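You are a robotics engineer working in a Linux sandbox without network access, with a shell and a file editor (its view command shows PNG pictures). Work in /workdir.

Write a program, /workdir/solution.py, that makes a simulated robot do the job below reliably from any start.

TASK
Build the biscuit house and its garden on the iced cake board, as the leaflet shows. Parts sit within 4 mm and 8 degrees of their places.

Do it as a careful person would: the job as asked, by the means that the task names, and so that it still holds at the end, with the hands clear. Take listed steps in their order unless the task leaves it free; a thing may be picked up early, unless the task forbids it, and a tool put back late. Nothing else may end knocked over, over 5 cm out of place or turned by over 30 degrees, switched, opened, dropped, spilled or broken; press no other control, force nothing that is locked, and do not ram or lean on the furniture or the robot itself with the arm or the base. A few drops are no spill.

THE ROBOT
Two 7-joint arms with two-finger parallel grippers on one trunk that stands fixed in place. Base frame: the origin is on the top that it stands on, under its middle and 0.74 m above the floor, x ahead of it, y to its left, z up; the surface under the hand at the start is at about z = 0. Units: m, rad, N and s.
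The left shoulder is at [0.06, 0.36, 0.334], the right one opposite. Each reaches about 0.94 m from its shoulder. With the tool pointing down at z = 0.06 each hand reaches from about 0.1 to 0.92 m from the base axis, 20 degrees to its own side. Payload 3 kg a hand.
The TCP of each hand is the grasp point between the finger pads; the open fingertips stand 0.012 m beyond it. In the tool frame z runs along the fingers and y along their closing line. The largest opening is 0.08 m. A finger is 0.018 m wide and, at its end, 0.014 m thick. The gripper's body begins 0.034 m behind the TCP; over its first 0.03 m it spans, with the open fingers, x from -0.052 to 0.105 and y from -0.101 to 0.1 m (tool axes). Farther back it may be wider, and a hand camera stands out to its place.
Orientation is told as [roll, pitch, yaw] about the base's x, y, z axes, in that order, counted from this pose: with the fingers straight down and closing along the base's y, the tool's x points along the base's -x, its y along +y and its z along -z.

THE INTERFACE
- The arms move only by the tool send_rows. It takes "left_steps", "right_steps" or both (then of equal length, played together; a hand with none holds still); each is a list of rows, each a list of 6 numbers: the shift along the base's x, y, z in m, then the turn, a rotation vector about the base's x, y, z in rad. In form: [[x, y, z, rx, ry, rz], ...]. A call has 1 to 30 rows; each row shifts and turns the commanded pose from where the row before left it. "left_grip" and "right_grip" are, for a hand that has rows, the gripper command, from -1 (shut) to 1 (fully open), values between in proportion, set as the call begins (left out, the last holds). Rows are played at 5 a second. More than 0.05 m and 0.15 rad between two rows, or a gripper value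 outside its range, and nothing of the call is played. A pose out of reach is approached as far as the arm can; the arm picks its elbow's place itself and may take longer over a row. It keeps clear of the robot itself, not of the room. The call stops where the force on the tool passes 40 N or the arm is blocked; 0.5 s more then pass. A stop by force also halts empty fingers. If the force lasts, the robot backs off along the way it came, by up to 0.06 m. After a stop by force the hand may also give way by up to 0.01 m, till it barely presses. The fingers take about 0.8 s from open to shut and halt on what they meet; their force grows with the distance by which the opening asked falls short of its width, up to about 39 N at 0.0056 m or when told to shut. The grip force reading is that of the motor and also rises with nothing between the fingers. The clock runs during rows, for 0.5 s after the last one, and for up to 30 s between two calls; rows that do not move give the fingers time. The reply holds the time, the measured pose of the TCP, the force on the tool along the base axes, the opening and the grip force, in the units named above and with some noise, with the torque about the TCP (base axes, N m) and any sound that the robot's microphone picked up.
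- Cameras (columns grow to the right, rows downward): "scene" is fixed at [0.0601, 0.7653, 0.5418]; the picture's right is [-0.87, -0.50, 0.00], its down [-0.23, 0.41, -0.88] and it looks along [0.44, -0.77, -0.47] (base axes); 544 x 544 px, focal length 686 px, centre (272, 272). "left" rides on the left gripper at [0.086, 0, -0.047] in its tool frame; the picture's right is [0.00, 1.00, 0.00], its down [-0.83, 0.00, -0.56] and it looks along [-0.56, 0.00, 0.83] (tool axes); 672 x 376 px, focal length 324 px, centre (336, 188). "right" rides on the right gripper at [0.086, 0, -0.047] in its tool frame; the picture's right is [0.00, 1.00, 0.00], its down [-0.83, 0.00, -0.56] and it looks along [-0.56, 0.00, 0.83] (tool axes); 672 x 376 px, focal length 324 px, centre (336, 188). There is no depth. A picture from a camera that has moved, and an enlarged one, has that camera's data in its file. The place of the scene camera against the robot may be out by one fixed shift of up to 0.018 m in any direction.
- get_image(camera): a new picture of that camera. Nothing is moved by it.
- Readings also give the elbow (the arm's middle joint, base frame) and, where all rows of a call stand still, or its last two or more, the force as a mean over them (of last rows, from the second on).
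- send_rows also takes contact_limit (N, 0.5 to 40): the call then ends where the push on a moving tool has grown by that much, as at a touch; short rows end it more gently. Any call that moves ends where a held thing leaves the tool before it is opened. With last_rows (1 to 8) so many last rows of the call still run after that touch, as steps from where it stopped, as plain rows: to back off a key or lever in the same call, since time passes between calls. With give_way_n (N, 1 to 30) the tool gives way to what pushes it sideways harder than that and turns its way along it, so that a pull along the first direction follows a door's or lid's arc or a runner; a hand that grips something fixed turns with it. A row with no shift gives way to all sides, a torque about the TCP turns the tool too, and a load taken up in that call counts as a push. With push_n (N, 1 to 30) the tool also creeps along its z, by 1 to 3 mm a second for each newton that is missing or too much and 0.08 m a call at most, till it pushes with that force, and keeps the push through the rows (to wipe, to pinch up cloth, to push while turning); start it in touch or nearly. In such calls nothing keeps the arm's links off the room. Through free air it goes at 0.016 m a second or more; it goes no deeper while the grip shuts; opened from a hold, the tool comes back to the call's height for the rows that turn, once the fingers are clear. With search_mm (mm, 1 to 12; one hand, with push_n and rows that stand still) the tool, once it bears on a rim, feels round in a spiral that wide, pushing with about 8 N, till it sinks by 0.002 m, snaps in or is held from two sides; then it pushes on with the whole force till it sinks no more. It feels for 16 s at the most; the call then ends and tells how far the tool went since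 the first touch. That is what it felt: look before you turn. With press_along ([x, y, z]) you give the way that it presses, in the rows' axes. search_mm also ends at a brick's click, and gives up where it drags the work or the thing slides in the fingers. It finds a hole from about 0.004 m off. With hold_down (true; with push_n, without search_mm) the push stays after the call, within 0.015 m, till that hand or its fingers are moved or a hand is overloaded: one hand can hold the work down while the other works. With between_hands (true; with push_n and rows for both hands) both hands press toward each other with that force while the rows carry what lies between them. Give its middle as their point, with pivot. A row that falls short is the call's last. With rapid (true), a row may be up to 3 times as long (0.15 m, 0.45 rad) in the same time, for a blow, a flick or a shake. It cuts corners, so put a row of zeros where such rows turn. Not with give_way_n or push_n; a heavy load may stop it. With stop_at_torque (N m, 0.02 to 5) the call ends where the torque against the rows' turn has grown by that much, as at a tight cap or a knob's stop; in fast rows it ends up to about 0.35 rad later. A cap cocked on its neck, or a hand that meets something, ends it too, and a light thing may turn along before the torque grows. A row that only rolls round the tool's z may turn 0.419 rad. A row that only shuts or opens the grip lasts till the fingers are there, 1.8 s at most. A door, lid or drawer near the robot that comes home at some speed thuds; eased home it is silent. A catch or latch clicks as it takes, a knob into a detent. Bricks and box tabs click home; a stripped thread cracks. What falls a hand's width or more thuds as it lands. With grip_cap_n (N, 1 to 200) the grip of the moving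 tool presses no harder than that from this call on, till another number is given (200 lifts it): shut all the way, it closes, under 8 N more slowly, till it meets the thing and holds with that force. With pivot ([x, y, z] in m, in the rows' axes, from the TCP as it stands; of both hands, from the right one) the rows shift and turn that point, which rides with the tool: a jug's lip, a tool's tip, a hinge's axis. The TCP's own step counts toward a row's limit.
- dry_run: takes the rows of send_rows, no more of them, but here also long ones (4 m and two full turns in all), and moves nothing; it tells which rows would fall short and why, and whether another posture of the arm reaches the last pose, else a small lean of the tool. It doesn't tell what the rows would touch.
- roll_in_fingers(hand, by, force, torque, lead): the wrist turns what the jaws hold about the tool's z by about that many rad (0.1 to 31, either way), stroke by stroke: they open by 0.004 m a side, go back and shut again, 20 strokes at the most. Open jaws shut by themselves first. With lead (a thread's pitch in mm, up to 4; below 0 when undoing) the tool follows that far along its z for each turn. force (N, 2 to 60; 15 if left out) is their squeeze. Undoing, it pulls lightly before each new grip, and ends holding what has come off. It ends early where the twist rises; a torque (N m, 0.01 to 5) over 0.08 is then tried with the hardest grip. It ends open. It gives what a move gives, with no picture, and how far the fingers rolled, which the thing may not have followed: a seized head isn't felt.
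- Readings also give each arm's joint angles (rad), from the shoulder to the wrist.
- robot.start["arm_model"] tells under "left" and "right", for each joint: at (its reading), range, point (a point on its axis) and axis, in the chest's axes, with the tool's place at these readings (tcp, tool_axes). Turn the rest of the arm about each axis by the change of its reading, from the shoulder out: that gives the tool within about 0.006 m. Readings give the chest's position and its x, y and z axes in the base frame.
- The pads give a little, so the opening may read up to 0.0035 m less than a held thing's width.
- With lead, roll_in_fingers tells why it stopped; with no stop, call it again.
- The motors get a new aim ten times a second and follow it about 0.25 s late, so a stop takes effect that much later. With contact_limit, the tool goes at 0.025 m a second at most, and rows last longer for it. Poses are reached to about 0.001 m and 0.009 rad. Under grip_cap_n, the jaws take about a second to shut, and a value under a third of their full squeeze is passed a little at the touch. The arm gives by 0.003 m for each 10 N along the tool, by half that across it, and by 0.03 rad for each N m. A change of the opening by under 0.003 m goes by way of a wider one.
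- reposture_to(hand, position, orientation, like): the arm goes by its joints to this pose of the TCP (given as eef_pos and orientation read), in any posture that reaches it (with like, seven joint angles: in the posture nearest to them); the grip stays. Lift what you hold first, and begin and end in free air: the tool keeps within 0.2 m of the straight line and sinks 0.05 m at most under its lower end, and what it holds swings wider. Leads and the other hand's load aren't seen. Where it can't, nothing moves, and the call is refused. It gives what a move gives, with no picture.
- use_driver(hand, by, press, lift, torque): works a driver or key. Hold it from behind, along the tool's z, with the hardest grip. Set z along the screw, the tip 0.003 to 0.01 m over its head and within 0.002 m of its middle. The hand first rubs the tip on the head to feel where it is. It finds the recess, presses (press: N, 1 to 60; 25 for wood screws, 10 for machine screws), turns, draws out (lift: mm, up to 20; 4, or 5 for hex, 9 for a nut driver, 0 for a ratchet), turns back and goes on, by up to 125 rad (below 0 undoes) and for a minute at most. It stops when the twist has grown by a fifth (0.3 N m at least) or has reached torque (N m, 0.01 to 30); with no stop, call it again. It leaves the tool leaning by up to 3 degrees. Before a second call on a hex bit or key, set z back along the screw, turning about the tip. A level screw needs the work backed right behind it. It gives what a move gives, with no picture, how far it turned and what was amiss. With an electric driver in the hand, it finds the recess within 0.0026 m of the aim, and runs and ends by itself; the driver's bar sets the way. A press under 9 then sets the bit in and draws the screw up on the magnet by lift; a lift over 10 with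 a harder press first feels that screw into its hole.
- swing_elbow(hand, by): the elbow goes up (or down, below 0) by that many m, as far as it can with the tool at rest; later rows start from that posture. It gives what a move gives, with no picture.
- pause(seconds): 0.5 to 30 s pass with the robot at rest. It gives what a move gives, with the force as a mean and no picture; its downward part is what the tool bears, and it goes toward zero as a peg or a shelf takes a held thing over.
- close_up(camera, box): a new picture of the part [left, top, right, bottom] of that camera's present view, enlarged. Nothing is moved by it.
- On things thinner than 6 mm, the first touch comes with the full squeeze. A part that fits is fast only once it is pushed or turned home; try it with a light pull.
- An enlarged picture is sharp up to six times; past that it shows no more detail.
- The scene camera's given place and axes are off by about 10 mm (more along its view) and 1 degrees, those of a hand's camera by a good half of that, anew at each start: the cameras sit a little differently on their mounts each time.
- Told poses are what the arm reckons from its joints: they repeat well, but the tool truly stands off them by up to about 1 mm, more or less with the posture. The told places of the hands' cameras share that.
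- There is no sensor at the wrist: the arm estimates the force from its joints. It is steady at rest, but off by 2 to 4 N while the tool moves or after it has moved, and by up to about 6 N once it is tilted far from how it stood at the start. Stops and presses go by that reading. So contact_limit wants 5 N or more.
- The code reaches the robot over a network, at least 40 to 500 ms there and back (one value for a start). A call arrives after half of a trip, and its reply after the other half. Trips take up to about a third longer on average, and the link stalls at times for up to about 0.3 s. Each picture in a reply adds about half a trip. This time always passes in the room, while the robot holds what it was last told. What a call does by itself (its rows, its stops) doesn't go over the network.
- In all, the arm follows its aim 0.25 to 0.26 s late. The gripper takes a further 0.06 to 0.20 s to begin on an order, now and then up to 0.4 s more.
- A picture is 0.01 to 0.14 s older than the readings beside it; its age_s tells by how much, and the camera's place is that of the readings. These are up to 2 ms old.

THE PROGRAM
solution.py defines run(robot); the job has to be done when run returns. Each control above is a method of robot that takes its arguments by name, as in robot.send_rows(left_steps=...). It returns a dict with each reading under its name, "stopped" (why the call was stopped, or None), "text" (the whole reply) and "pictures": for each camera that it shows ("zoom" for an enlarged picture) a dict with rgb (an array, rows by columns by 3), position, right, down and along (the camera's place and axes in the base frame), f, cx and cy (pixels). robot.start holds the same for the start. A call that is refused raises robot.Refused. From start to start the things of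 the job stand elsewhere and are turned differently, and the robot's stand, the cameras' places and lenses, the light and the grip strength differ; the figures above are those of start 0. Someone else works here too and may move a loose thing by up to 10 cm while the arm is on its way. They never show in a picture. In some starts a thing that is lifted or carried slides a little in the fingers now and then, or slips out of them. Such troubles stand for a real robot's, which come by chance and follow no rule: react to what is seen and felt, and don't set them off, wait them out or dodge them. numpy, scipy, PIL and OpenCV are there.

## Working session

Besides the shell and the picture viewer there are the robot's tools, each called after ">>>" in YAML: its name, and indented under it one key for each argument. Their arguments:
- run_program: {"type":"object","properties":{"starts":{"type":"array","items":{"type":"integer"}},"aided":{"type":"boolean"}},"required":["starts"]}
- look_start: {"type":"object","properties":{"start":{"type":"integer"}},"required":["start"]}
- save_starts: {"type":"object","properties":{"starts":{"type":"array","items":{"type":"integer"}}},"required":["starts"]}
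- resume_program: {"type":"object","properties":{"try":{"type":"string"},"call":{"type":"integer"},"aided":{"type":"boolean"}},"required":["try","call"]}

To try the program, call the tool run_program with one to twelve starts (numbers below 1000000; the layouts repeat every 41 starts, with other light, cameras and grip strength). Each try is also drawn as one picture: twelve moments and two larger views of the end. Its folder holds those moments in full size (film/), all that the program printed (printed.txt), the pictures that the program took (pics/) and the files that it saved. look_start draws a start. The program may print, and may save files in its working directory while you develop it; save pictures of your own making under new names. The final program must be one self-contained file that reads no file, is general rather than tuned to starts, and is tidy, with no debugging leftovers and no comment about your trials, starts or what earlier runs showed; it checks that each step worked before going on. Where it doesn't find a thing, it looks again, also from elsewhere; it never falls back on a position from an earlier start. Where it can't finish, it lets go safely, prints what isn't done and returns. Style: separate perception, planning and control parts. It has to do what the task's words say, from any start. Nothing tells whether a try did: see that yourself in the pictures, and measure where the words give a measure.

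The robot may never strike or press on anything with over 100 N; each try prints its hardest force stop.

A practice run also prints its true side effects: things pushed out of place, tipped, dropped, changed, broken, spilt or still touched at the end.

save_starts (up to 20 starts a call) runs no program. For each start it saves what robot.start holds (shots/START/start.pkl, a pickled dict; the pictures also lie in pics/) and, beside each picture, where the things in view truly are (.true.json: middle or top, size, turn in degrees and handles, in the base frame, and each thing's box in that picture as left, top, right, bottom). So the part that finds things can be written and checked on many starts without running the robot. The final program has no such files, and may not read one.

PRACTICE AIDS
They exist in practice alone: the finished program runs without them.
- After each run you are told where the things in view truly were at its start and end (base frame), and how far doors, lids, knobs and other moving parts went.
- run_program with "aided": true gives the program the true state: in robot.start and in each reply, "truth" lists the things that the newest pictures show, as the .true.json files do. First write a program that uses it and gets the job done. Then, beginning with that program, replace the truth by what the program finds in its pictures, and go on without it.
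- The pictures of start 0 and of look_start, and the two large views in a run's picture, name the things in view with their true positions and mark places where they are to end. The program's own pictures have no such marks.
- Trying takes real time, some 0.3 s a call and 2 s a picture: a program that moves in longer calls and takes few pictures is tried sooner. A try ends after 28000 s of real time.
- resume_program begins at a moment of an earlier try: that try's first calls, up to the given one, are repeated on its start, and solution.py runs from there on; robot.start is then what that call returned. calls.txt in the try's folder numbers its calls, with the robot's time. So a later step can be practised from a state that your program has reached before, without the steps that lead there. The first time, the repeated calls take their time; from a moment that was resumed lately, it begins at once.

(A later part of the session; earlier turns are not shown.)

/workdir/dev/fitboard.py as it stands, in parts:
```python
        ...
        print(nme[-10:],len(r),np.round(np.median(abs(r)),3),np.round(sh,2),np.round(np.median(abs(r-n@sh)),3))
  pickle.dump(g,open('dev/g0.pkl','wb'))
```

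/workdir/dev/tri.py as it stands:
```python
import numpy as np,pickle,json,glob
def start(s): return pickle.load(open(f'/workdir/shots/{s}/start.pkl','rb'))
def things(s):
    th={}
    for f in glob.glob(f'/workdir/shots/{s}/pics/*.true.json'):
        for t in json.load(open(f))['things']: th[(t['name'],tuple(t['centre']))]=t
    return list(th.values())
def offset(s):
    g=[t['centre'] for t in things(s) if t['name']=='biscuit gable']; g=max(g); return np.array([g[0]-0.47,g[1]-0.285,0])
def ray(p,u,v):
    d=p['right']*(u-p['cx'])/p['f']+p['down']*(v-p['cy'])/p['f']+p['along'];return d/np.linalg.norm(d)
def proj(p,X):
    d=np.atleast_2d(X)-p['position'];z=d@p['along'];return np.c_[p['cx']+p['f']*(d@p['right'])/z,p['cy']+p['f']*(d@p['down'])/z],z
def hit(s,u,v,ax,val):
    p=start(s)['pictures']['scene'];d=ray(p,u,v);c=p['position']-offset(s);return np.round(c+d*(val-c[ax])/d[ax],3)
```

View /tmp/a.png

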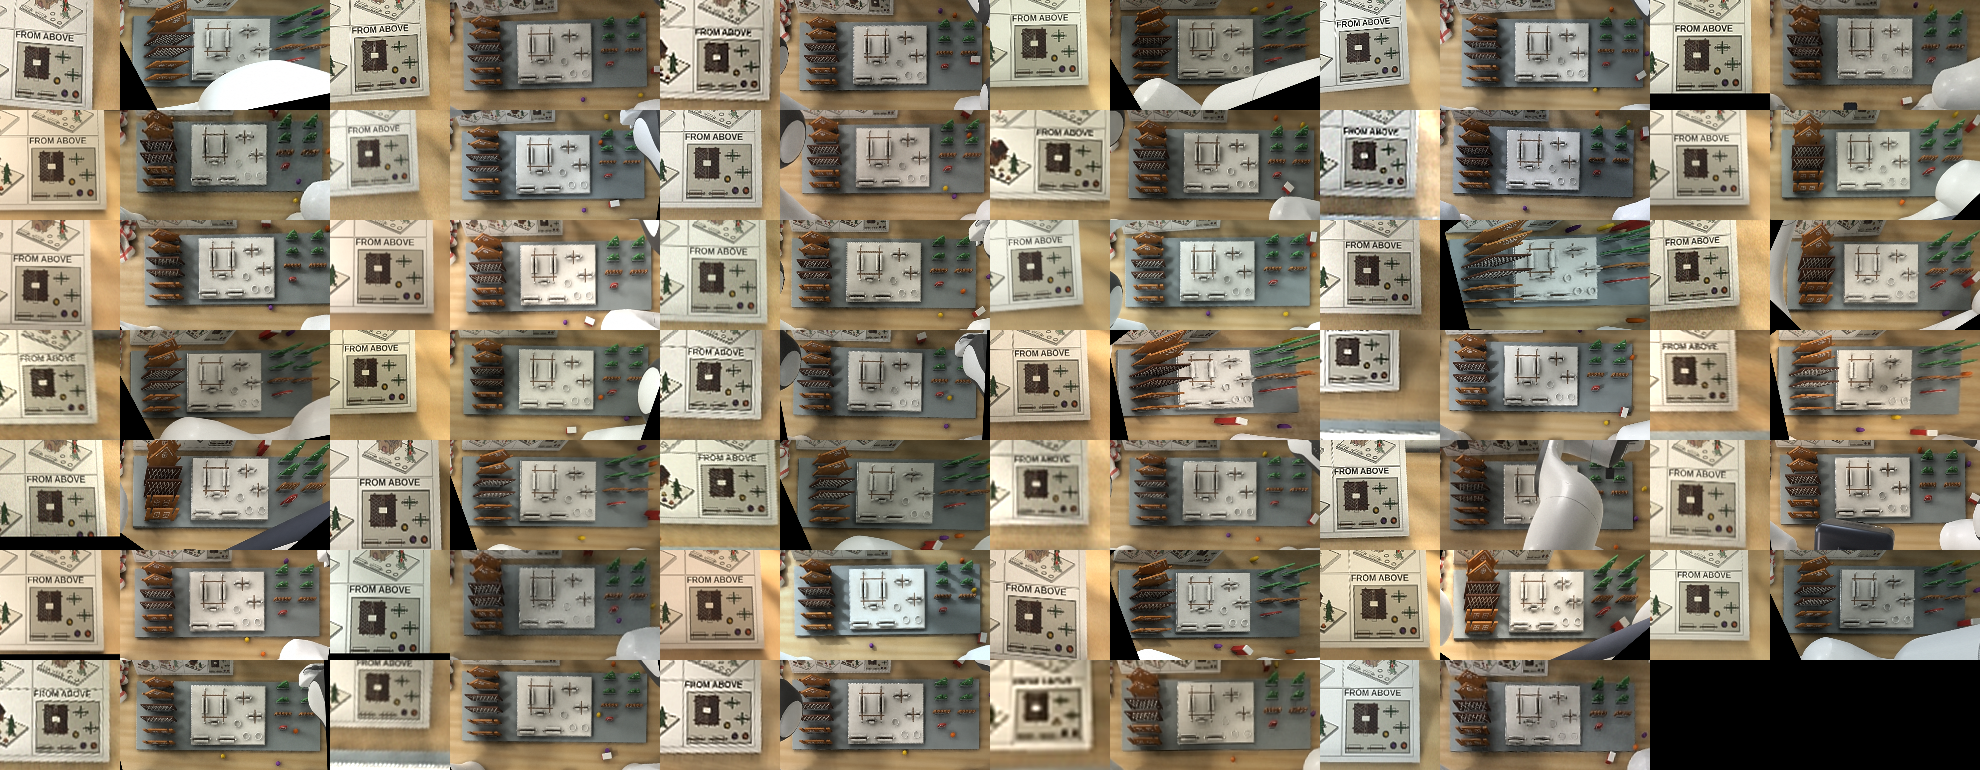

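```bash
mkdir -p /workdir/src; cd /workdir; cat > src/00_head.py <<'E'
"""Builds the biscuit house and its garden on the iced cake board, in the leaflet's order.

The file has five parts: shapes, the kit and the robot (known sizes), perception (where things
are), planning (how to take, carry and set them down) and control (moving and checking).
Poses are 4 x 4 matrices; lengths are in metres unless a name or a comment says mm.
"""
import itertools
from dataclasses import dataclass, field

import cv2
import numpy as np
from scipy.optimize import least_squares
from scipy.spatial.transform import Rotation

MM = 0.001
HANDS = ("left", "right")
OTHER = {"left": "right", "right": "left"}
X, Y, Z = np.eye(3)


class Setback(Exception):
    """A step did not work; the caller looks again and tries anew."""


# ======================================================================================
# Shapes
# ======================================================================================

def turn(rotvec):
    return Rotation.from_rotvec(rotvec).as_matrix()


def turn_vector(matrix):
    return Rotation.from_matrix(matrix).as_rotvec()


def pose(place=(0, 0, 0), axes=np.eye(3)):
    result = np.eye(4)
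    result[:3, :3], result[:3, 3] = axes, place
    return result


def inverse(frame):
    return pose(-frame[:3, :3].T @ frame[:3, 3], frame[:3, :3].T)


def apply(frame, points):
    return points @ frame[:3, :3].T + frame[:3, 3]


def about(point, rotvec):
    """The motion that turns space about a point."""
    axes = turn(rotvec)
    return pose(point - axes @ point, axes)


def shifted(frame, by):
    return pose(by) @ frame


def blend(start, end, share):
    swing = turn_vector(end[:3, :3] @ start[:3, :3].T)
    return pose(start[:3, 3] + share * (end[:3, 3] - start[:3, 3]), turn(share * swing) @ start[:3, :3])


def length(vectors):
    return np.sqrt(np.einsum("...i,...i", vectors, vectors))


def unit(vectors):
    return vectors / np.maximum(length(vectors), 1e-12)[..., None]


def along_line(start, end, spacing):
    """Evenly spread points from start up to, but without, end."""
    count = max(1, int(np.ceil(length(end - start) / spacing)))
    return start + np.arange(count)[:, None] / count * (end - start)


def polygon_distance(polygon, points):
    """Signed distance of plane points to a polygon, negative inside."""
    side = np.roll(polygon, -1, 0) - polygon
    rel = points[:, None] - polygon
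    share = np.clip((rel * side).sum(2) / (side * side).sum(1), 0, 1)
    gap = length(rel - share[..., None] * side).min(1)
    spans = (rel[..., 1] < 0) != (rel[..., 1] < side[:, 1])
    beyond = (rel[..., 1] * side[:, 0] - rel[..., 0] * side[:, 1]) * np.sign(side[:, 1]) > 0
    return np.where((spans & beyond).sum(1) % 2 == 1, -gap, gap)


def box_distance(points, half):
    """Signed distance to a box about the origin."""
    out = np.abs(points) - half
    return length(np.maximum(out, 0)) + np.minimum(out.max(-1), 0)


class Solid:
    """A closed mesh; its faces run anticlockwise as seen from outside."""

    def __init__(self, vertices, faces):
        self.vertices, self.faces = vertices, [np.array(face) for face in faces]
        self.normals = unit(np.array([np.cross(vertices[f], vertices[np.roll(f, -1)]).sum(0) for f in self.faces]))
        self.anchors = vertices[[face[0] for face in faces]]
        owner = {(a, b): k for k, face in enumerate(self.faces) for a, b in zip(face, np.roll(face, -1))}
        self.edges = np.array([(a, b, k, owner[b, a]) for (a, b), k in owner.items() if a < b])
        self.middle = (vertices.max(0) + vertices.min(0)) / 2
        self.half = np.ptp(vertices, axis=0) / 2

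    def wire(self, spacing):
        """Points along all edges."""
        ends = self.vertices[self.edges[:, :2]]
        return np.vstack([self.vertices] + [along_line(a, b, spacing)[1:] for a, b in ends])


class Prism(Solid):
    """An outline in the x-z plane (mm), drawn out along y."""

    def __init__(self, outline, thickness):
        outline = np.array(outline, float) * MM
        following = np.roll(outline, -1, 0)
        if (outline[:, 0] * following[:, 1] - outline[:, 1] * following[:, 0]).sum() < 0:
            outline = outline[::-1]
        self.outline, n = outline, len(outline)
        vertices = np.vstack([np.insert(outline, 1, side * thickness * MM / 2, 1) for side in (-1, 1)])
        rim = [[k, k + n, (k + 1) % n + n, (k + 1) % n] for k in range(n)]
        super().__init__(vertices, [list(range(n)), list(range(2 * n - 1, n - 1, -1))] + rim)

    def distance(self, points):
        out = np.c_[polygon_distance(self.outline, points[:, ::2]), np.abs(points[:, 1]) - self.half[1]]
        return length(np.maximum(out, 0)) + np.minimum(out.max(1), 0)

    def skin(self):
        """Points all over the surface."""
        low, high = self.outline.min(0), self.outline.max(0)
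        grid = np.mgrid[low[0]:high[0]:6 * MM, low[1]:high[1]:6 * MM].reshape(2, -1).T
        inner = grid[polygon_distance(self.outline, grid) < -2 * MM]
        rim = np.vstack([along_line(a, b, 4 * MM) for a, b in zip(self.outline, np.roll(self.outline, -1, 0))])
        levels = np.linspace(-self.half[1], self.half[1], 2 + int(self.half[1] / (3.5 * MM)))
        return np.vstack([np.insert(rim, 1, y, 1) for y in levels] + [np.insert(inner, 1, y, 1) for y in levels[[0, -1]]])


class Lathe(Solid):
    """A profile of (radius, height) pairs in mm, turned about z."""

    def __init__(self, profile, sides):
        profile = np.array(profile, float) * MM
        self.section = np.vstack([profile, profile[::-1] * [-1, 1]])
        angles = np.arange(sides) * 2 * np.pi / sides
        vertices = np.array([(r * np.cos(a), r * np.sin(a), z) for r, z in profile for a in angles])
        index = np.arange(len(vertices)).reshape(-1, sides)
        bands = [[low[k - 1], low[k], high[k], high[k - 1]] for low, high in zip(index, index[1:]) for k in range(sides)]
        super().__init__(vertices, [index[0, ::-1], index[-1]] + bands)

    def distance(self, points):
        return polygon_distance(self.section, np.c_[length(points[:, :2]), points[:, 2]])

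    def skin(self):
        return self.wire(6 * MM)


def mirrored(right_half):
    return right_half + [(-x, z) for x, z in right_half[::-1] if x]


def block(xs, ys, zs):
    """A box given by its limits in mm, as (solid, pose)."""
    outline = [(xs[0], zs[0]), (xs[1], zs[0]), (xs[1], zs[1]), (xs[0], zs[1])]
    return Prism(outline, abs(ys[1] - ys[0])), pose(Y * (ys[0] + ys[1]) / 2 * MM)


def spot(x, y, z=0, yaw=0):
    """A pose from mm and degrees."""
    return pose(np.array([x, y, z]) * MM, turn(Z * np.radians(yaw)))


E
cat > /tmp/t.py <<'E'
import sys;sys.path.insert(0,'dev')
import numpy as np,pickle,cv2
from PIL import Image
import fitboard as fb
from tri import start,offset,proj
g=pickle.load(open('dev/g0.pkl','rb'));g.update(fs=0,k1=0,rx=-.00836,ry=-.00089,rz=-.0042,tx=.00126,ty=-.00053,tz=.00068)
def rect(t,z,x0,x1,y0,y1,res,sh=(0,0)):
    p=pickle.load(open(f'runs/007_start0/{t}.pkl','rb'))
    a,b=np.meshgrid(np.arange(y0,y1,-res),np.arange(x0,x1,-res));X=np.stack([b+355.5+sh[0],a-4.9+sh[1],0*a+z+22.3],-1)/1000
    u=fb.proj(p,g,X.reshape(-1,3)).reshape(*a.shape,2).astype(np.float32);im=cv2.remap(p['rgb'],u[...,0],u[...,1],cv2.INTER_CUBIC)
    for x in range(x0,x1,-5):
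        for y in range(y0,y1,-5): cv2.circle(im,(int((y0-y)/res),int((x0-x)/res)),2 if x%10==0 and y%10==0 else 1,(255,0,0) if x%50 and y%50 else (0,0,255),-1)
    return im
Image.fromarray(rect('cal0',3,-10,-130,170,-170,0.18)).save('/tmp/a.png')
# chroma histogram
H=np.zeros((256,360))
for s in list(range(44)):
    d=start(s);o=offset(s);p=d['pictures']['scene']
    if s==28: continue
    a,b=np.meshgrid(np.linspace(-.1,.1,30),np.linspace(.35,.45,30));u=proj(p,np.stack([b,a,0*a+.022],-1).reshape(-1,3)+o)[0].astype(int)
    w=np.median(p['rgb'][u[:,1],u[:,0]],0);print(s,w,end='; ')
    q=proj(p,np.array([[.12,.4,0],[.12,-.5,0],[.6,-.5,0],[.6,-.1,0],[.5,-.1,0],[.5,.4,0]])+o)[0];m=cv2.fillPoly(np.zeros((544,544),np.uint8),[q.astype(np.int32)],1)>0
    im=cv2.GaussianBlur(p['rgb'].astype(np.float32),(0,0),.7)/w.astype(np.float32);hsv=cv2.cvtColor(im,cv2.COLOR_RGB2HSV)
    gr=cv2.morphologyEx(hsv[...,1],cv2.MORPH_GRADIENT,np.ones((3,3)))<0.1
    h=hsv[m&gr];np.add.at(H,((h[:,1]*255).astype(int),((h[:,0]+120)%360).astype(int)),1)
im=cv2.applyColorMap((np.log1p(H)/np.log1p(H.max())*255).astype(np.uint8),cv2.COLORMAP_JET)[:,:280];im=cv2.resize(im,None,fx=6,fy=3,interpolation=cv2.INTER_NEAREST)
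for h in range(-120,160,10): cv2.putText(im,str(h),((h+120)*6,12),0,.4,(255,255,255));cv2.line(im,((h+120)*6,0),((h+120)*6,768),(90,90,90))
for s in range(10): cv2.putText(im,str(s/10),(0,int(s*76.5)),0,.4,(255,255,255));cv2.line(im,(0,int(s*76.5)),(1700,int(s*76.5)),(90,90,90))
cv2.imwrite('/tmp/b.png',im)
E
python3 /tmp/t.py
```

```text
0 [169. 175. 166.]; 1 [154. 150. 141.]; 2 [160. 156. 147.]; 3 [135. 132. 118.]; 4 [166. 168. 163.]; 5 [152.5 150.  139. ]; 6 [148. 149. 138.]; 7 [188. 192. 189.]; 8 [167. 158. 147.]; 9 [154.5 151.  138. ]; 10 [167. 170. 173.]; 11 [177. 178. 163.]; 12 [195.5 193.  181. ]; 13 [220. 211. 196.]; 14 [173. 168. 154.]; 15 [194. 201. 191.]; 16 [160. 173. 169.]; 17 [187. 182. 167.]; 18 [139. 134. 119.]; 19 [188. 187. 169.]; 20 [138. 136. 126.]; 21 [219. 209. 195.]; 22 [163. 162. 155.]; 23 [165.  154.5 138. ]; 24 [197. 192. 180.]; 25 [172. 168. 155.]; 26 [130. 131. 118.]; 27 [153. 150. 139.]; 29 [180.  173.5 161. ]; 30 [195. 187. 174.]; 31 [133. 132. 124.]; 32 [215.  226.5 224. ]; 33 [181. 182. 172.]; 34 [230. 220. 201.]; 35 [126. 129. 121.]; 36 [182. 180. 166.]; 37 [162. 158. 146.]; 38 [166. 161. 150.]; 39 [151. 144. 126.]; 40 [157.  151.  144.5]; 41 [192. 183. 167.]; 42 [185. 181. 167.]; 43 [187. 185. 174.]; 
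```

View /tmp/a.png

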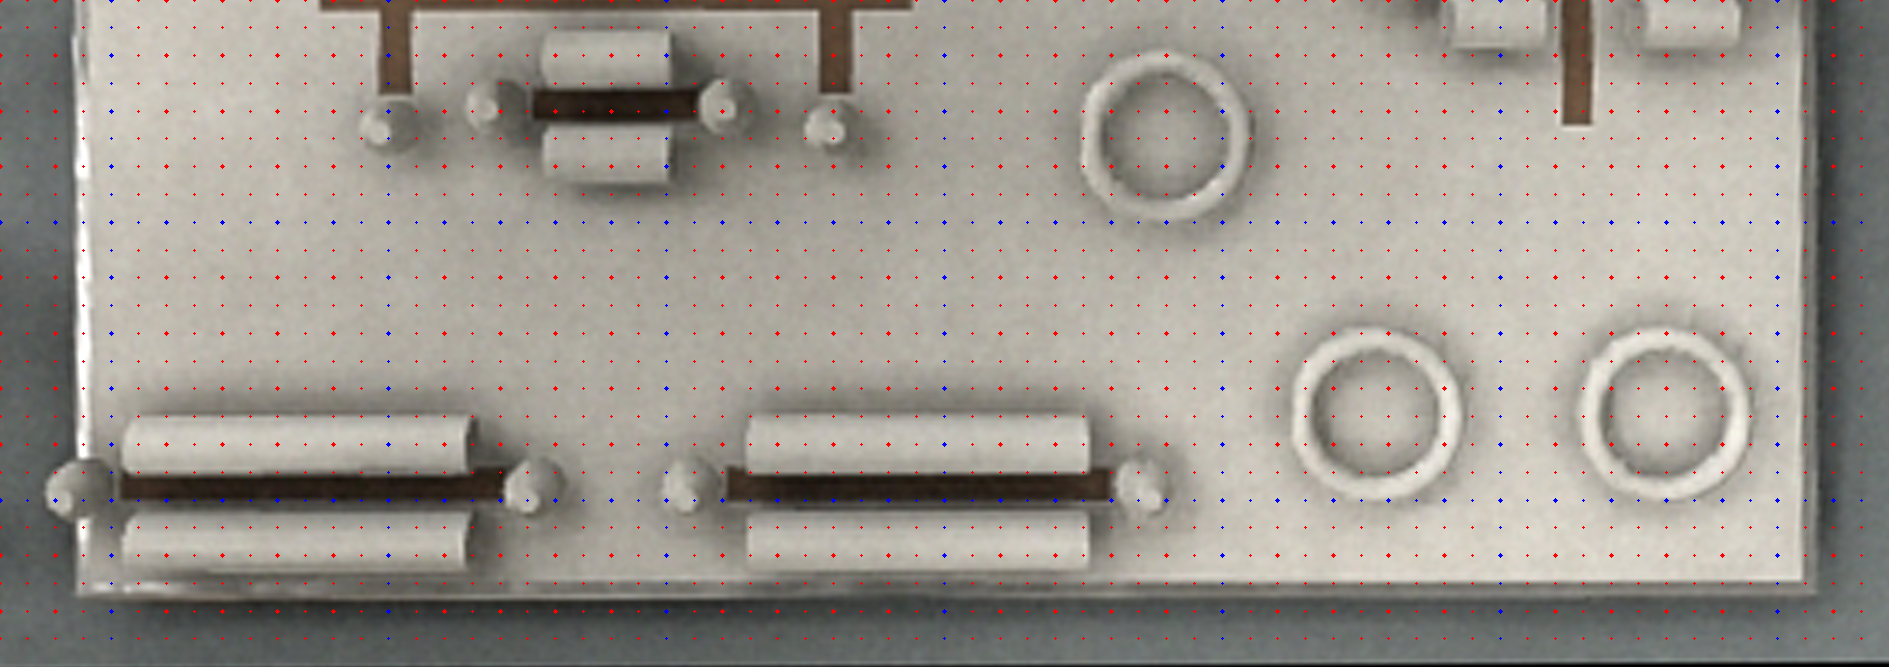

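View /tmp/b.png

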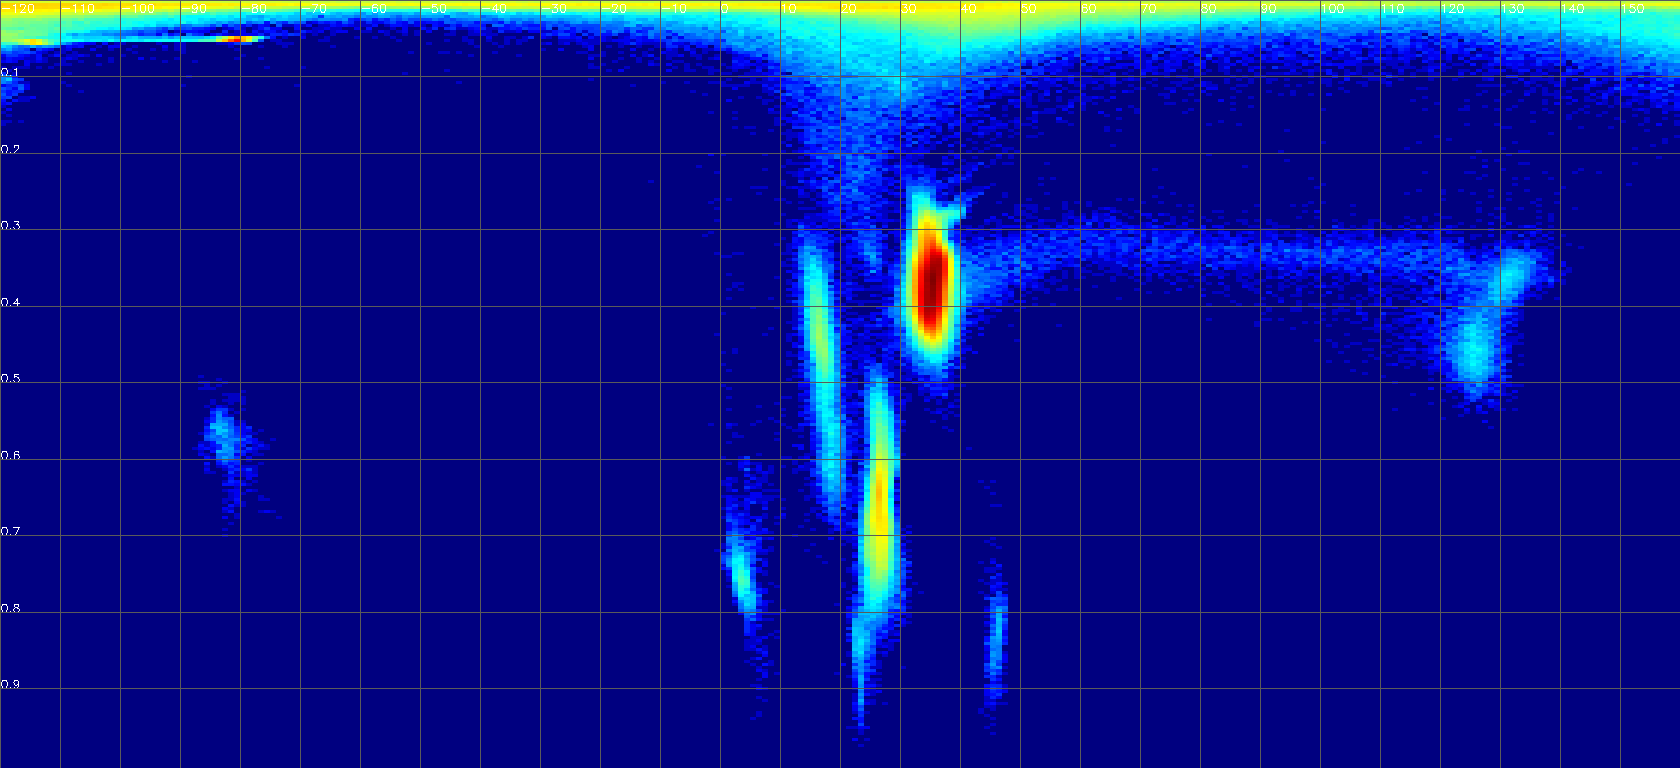

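```bash
cd /workdir && ls && cat src/00_head.py && ls dev runs
```

```text
dev
ls_truth.py
mont.py
pics
pk.py
runs
shots
solution.py
src
start0
"""Builds the biscuit house and its garden on the iced cake board, in the leaflet's order.

The file has five parts: shapes, the kit and the robot (known sizes), perception (where things
are), planning (how to take, carry and set them down) and control (moving and checking).
Poses are 4 x 4 matrices; lengths are in metres unless a name or a comment says mm.
"""
import itertools
from dataclasses import dataclass, field

import cv2
import numpy as np
from scipy.optimize import least_squares
from scipy.spatial.transform import Rotation

MM = 0.001
HANDS = ("left", "right")
OTHER = {"left": "right", "right": "left"}
X, Y, Z = np.eye(3)


class Setback(Exception):
    """A step did not work; the caller looks again and tries anew."""


# ======================================================================================
# Shapes
# ======================================================================================

def turn(rotvec):
    return Rotation.from_rotvec(rotvec).as_matrix()


def turn_vector(matrix):
    return Rotation.from_matrix(matrix).as_rotvec()


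def pose(place=(0, 0, 0), axes=np.eye(3)):
    result = np.eye(4)
    result[:3, :3], result[:3, 3] = axes, place
    return result


def inverse(frame):
    return pose(-frame[:3, :3].T @ frame[:3, 3], frame[:3, :3].T)


def apply(frame, points):
    return points @ frame[:3, :3].T + frame[:3, 3]


def about(point, rotvec):
    """The motion that turns space about a point."""
    axes = turn(rotvec)
    return pose(point - axes @ point, axes)


def shifted(frame, by):
    return pose(by) @ frame


def blend(start, end, share):
    swing = turn_vector(end[:3, :3] @ start[:3, :3].T)
    return pose(start[:3, 3] + share * (end[:3, 3] - start[:3, 3]), turn(share * swing) @ start[:3, :3])


def length(vectors):
    return np.sqrt(np.einsum("...i,...i", vectors, vectors))


def unit(vectors):
    return vectors / np.maximum(length(vectors), 1e-12)[..., None]


def along_line(start, end, spacing):
    """Evenly spread points from start up to, but without, end."""
    count = max(1, int(np.ceil(length(end - start) / spacing)))
    return start + np.arange(count)[:, None] / count * (end - start)


def polygon_distance(polygon, points):
    """Signed distance of plane points to a polygon, negative inside."""
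    side = np.roll(polygon, -1, 0) - polygon
    rel = points[:, None] - polygon
    share = np.clip((rel * side).sum(2) / (side * side).sum(1), 0, 1)
    gap = length(rel - share[..., None] * side).min(1)
    spans = (rel[..., 1] < 0) != (rel[..., 1] < side[:, 1])
    beyond = (rel[..., 1] * side[:, 0] - rel[..., 0] * side[:, 1]) * np.sign(side[:, 1]) > 0
    return np.where((spans & beyond).sum(1) % 2 == 1, -gap, gap)


def box_distance(points, half):
    """Signed distance to a box about the origin."""
    out = np.abs(points) - half
    return length(np.maximum(out, 0)) + np.minimum(out.max(-1), 0)


class Solid:
    """A closed mesh; its faces run anticlockwise as seen from outside."""

    def __init__(self, vertices, faces):
        self.vertices, self.faces = vertices, [np.array(face) for face in faces]
        self.normals = unit(np.array([np.cross(vertices[f], vertices[np.roll(f, -1)]).sum(0) for f in self.faces]))
        self.anchors = vertices[[face[0] for face in faces]]
        owner = {(a, b): k for k, face in enumerate(self.faces) for a, b in zip(face, np.roll(face, -1))}
        self.edges = np.array([(a, b, k, owner[b, a]) for (a, b), k in owner.items() if a < b])
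        self.middle = (vertices.max(0) + vertices.min(0)) / 2
        self.half = np.ptp(vertices, axis=0) / 2

    def wire(self, spacing):
        """Points along all edges."""
        ends = self.vertices[self.edges[:, :2]]
        return np.vstack([self.vertices] + [along_line(a, b, spacing)[1:] for a, b in ends])


class Prism(Solid):
    """An outline in the x-z plane (mm), drawn out along y."""

    def __init__(self, outline, thickness):
        outline = np.array(outline, float) * MM
        following = np.roll(outline, -1, 0)
        if (outline[:, 0] * following[:, 1] - outline[:, 1] * following[:, 0]).sum() < 0:
            outline = outline[::-1]
        self.outline, n = outline, len(outline)
        vertices = np.vstack([np.insert(outline, 1, side * thickness * MM / 2, 1) for side in (-1, 1)])
        rim = [[k, k + n, (k + 1) % n + n, (k + 1) % n] for k in range(n)]
        super().__init__(vertices, [list(range(n)), list(range(2 * n - 1, n - 1, -1))] + rim)

    def distance(self, points):
        out = np.c_[polygon_distance(self.outline, points[:, ::2]), np.abs(points[:, 1]) - self.half[1]]
        return length(np.maximum(out, 0)) + np.minimum(out.max(1), 0)

    def skin(self):
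        """Points all over the surface."""
        low, high = self.outline.min(0), self.outline.max(0)
        grid = np.mgrid[low[0]:high[0]:6 * MM, low[1]:high[1]:6 * MM].reshape(2, -1).T
        inner = grid[polygon_distance(self.outline, grid) < -2 * MM]
        rim = np.vstack([along_line(a, b, 4 * MM) for a, b in zip(self.outline, np.roll(self.outline, -1, 0))])
        levels = np.linspace(-self.half[1], self.half[1], 2 + int(self.half[1] / (3.5 * MM)))
        return np.vstack([np.insert(rim, 1, y, 1) for y in levels] + [np.insert(inner, 1, y, 1) for y in levels[[0, -1]]])


class Lathe(Solid):
    """A profile of (radius, height) pairs in mm, turned about z."""

    def __init__(self, profile, sides):
        profile = np.array(profile, float) * MM
        self.section = np.vstack([profile, profile[::-1] * [-1, 1]])
        angles = np.arange(sides) * 2 * np.pi / sides
        vertices = np.array([(r * np.cos(a), r * np.sin(a), z) for r, z in profile for a in angles])
        index = np.arange(len(vertices)).reshape(-1, sides)
        bands = [[low[k - 1], low[k], high[k], high[k - 1]] for low, high in zip(index, index[1:]) for k in range(sides)]
        super().__init__(vertices, [index[0, ::-1], index[-1]] + bands)

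    def distance(self, points):
        return polygon_distance(self.section, np.c_[length(points[:, :2]), points[:, 2]])

    def skin(self):
        return self.wire(6 * MM)


def mirrored(right_half):
    return right_half + [(-x, z) for x, z in right_half[::-1] if x]


def block(xs, ys, zs):
    """A box given by its limits in mm, as (solid, pose)."""
    outline = [(xs[0], zs[0]), (xs[1], zs[0]), (xs[1], zs[1]), (xs[0], zs[1])]
    return Prism(outline, abs(ys[1] - ys[0])), pose(Y * (ys[0] + ys[1]) / 2 * MM)


def spot(x, y, z=0, yaw=0):
    """A pose from mm and degrees."""
    return pose(np.array([x, y, z]) * MM, turn(Z * np.radians(yaw)))


dev:
base0.py
fitboard.py
g0.pkl
kin0.py
mont.py
tri.py

runs:
002_start1
006_start0
007_start0
008_start0
```

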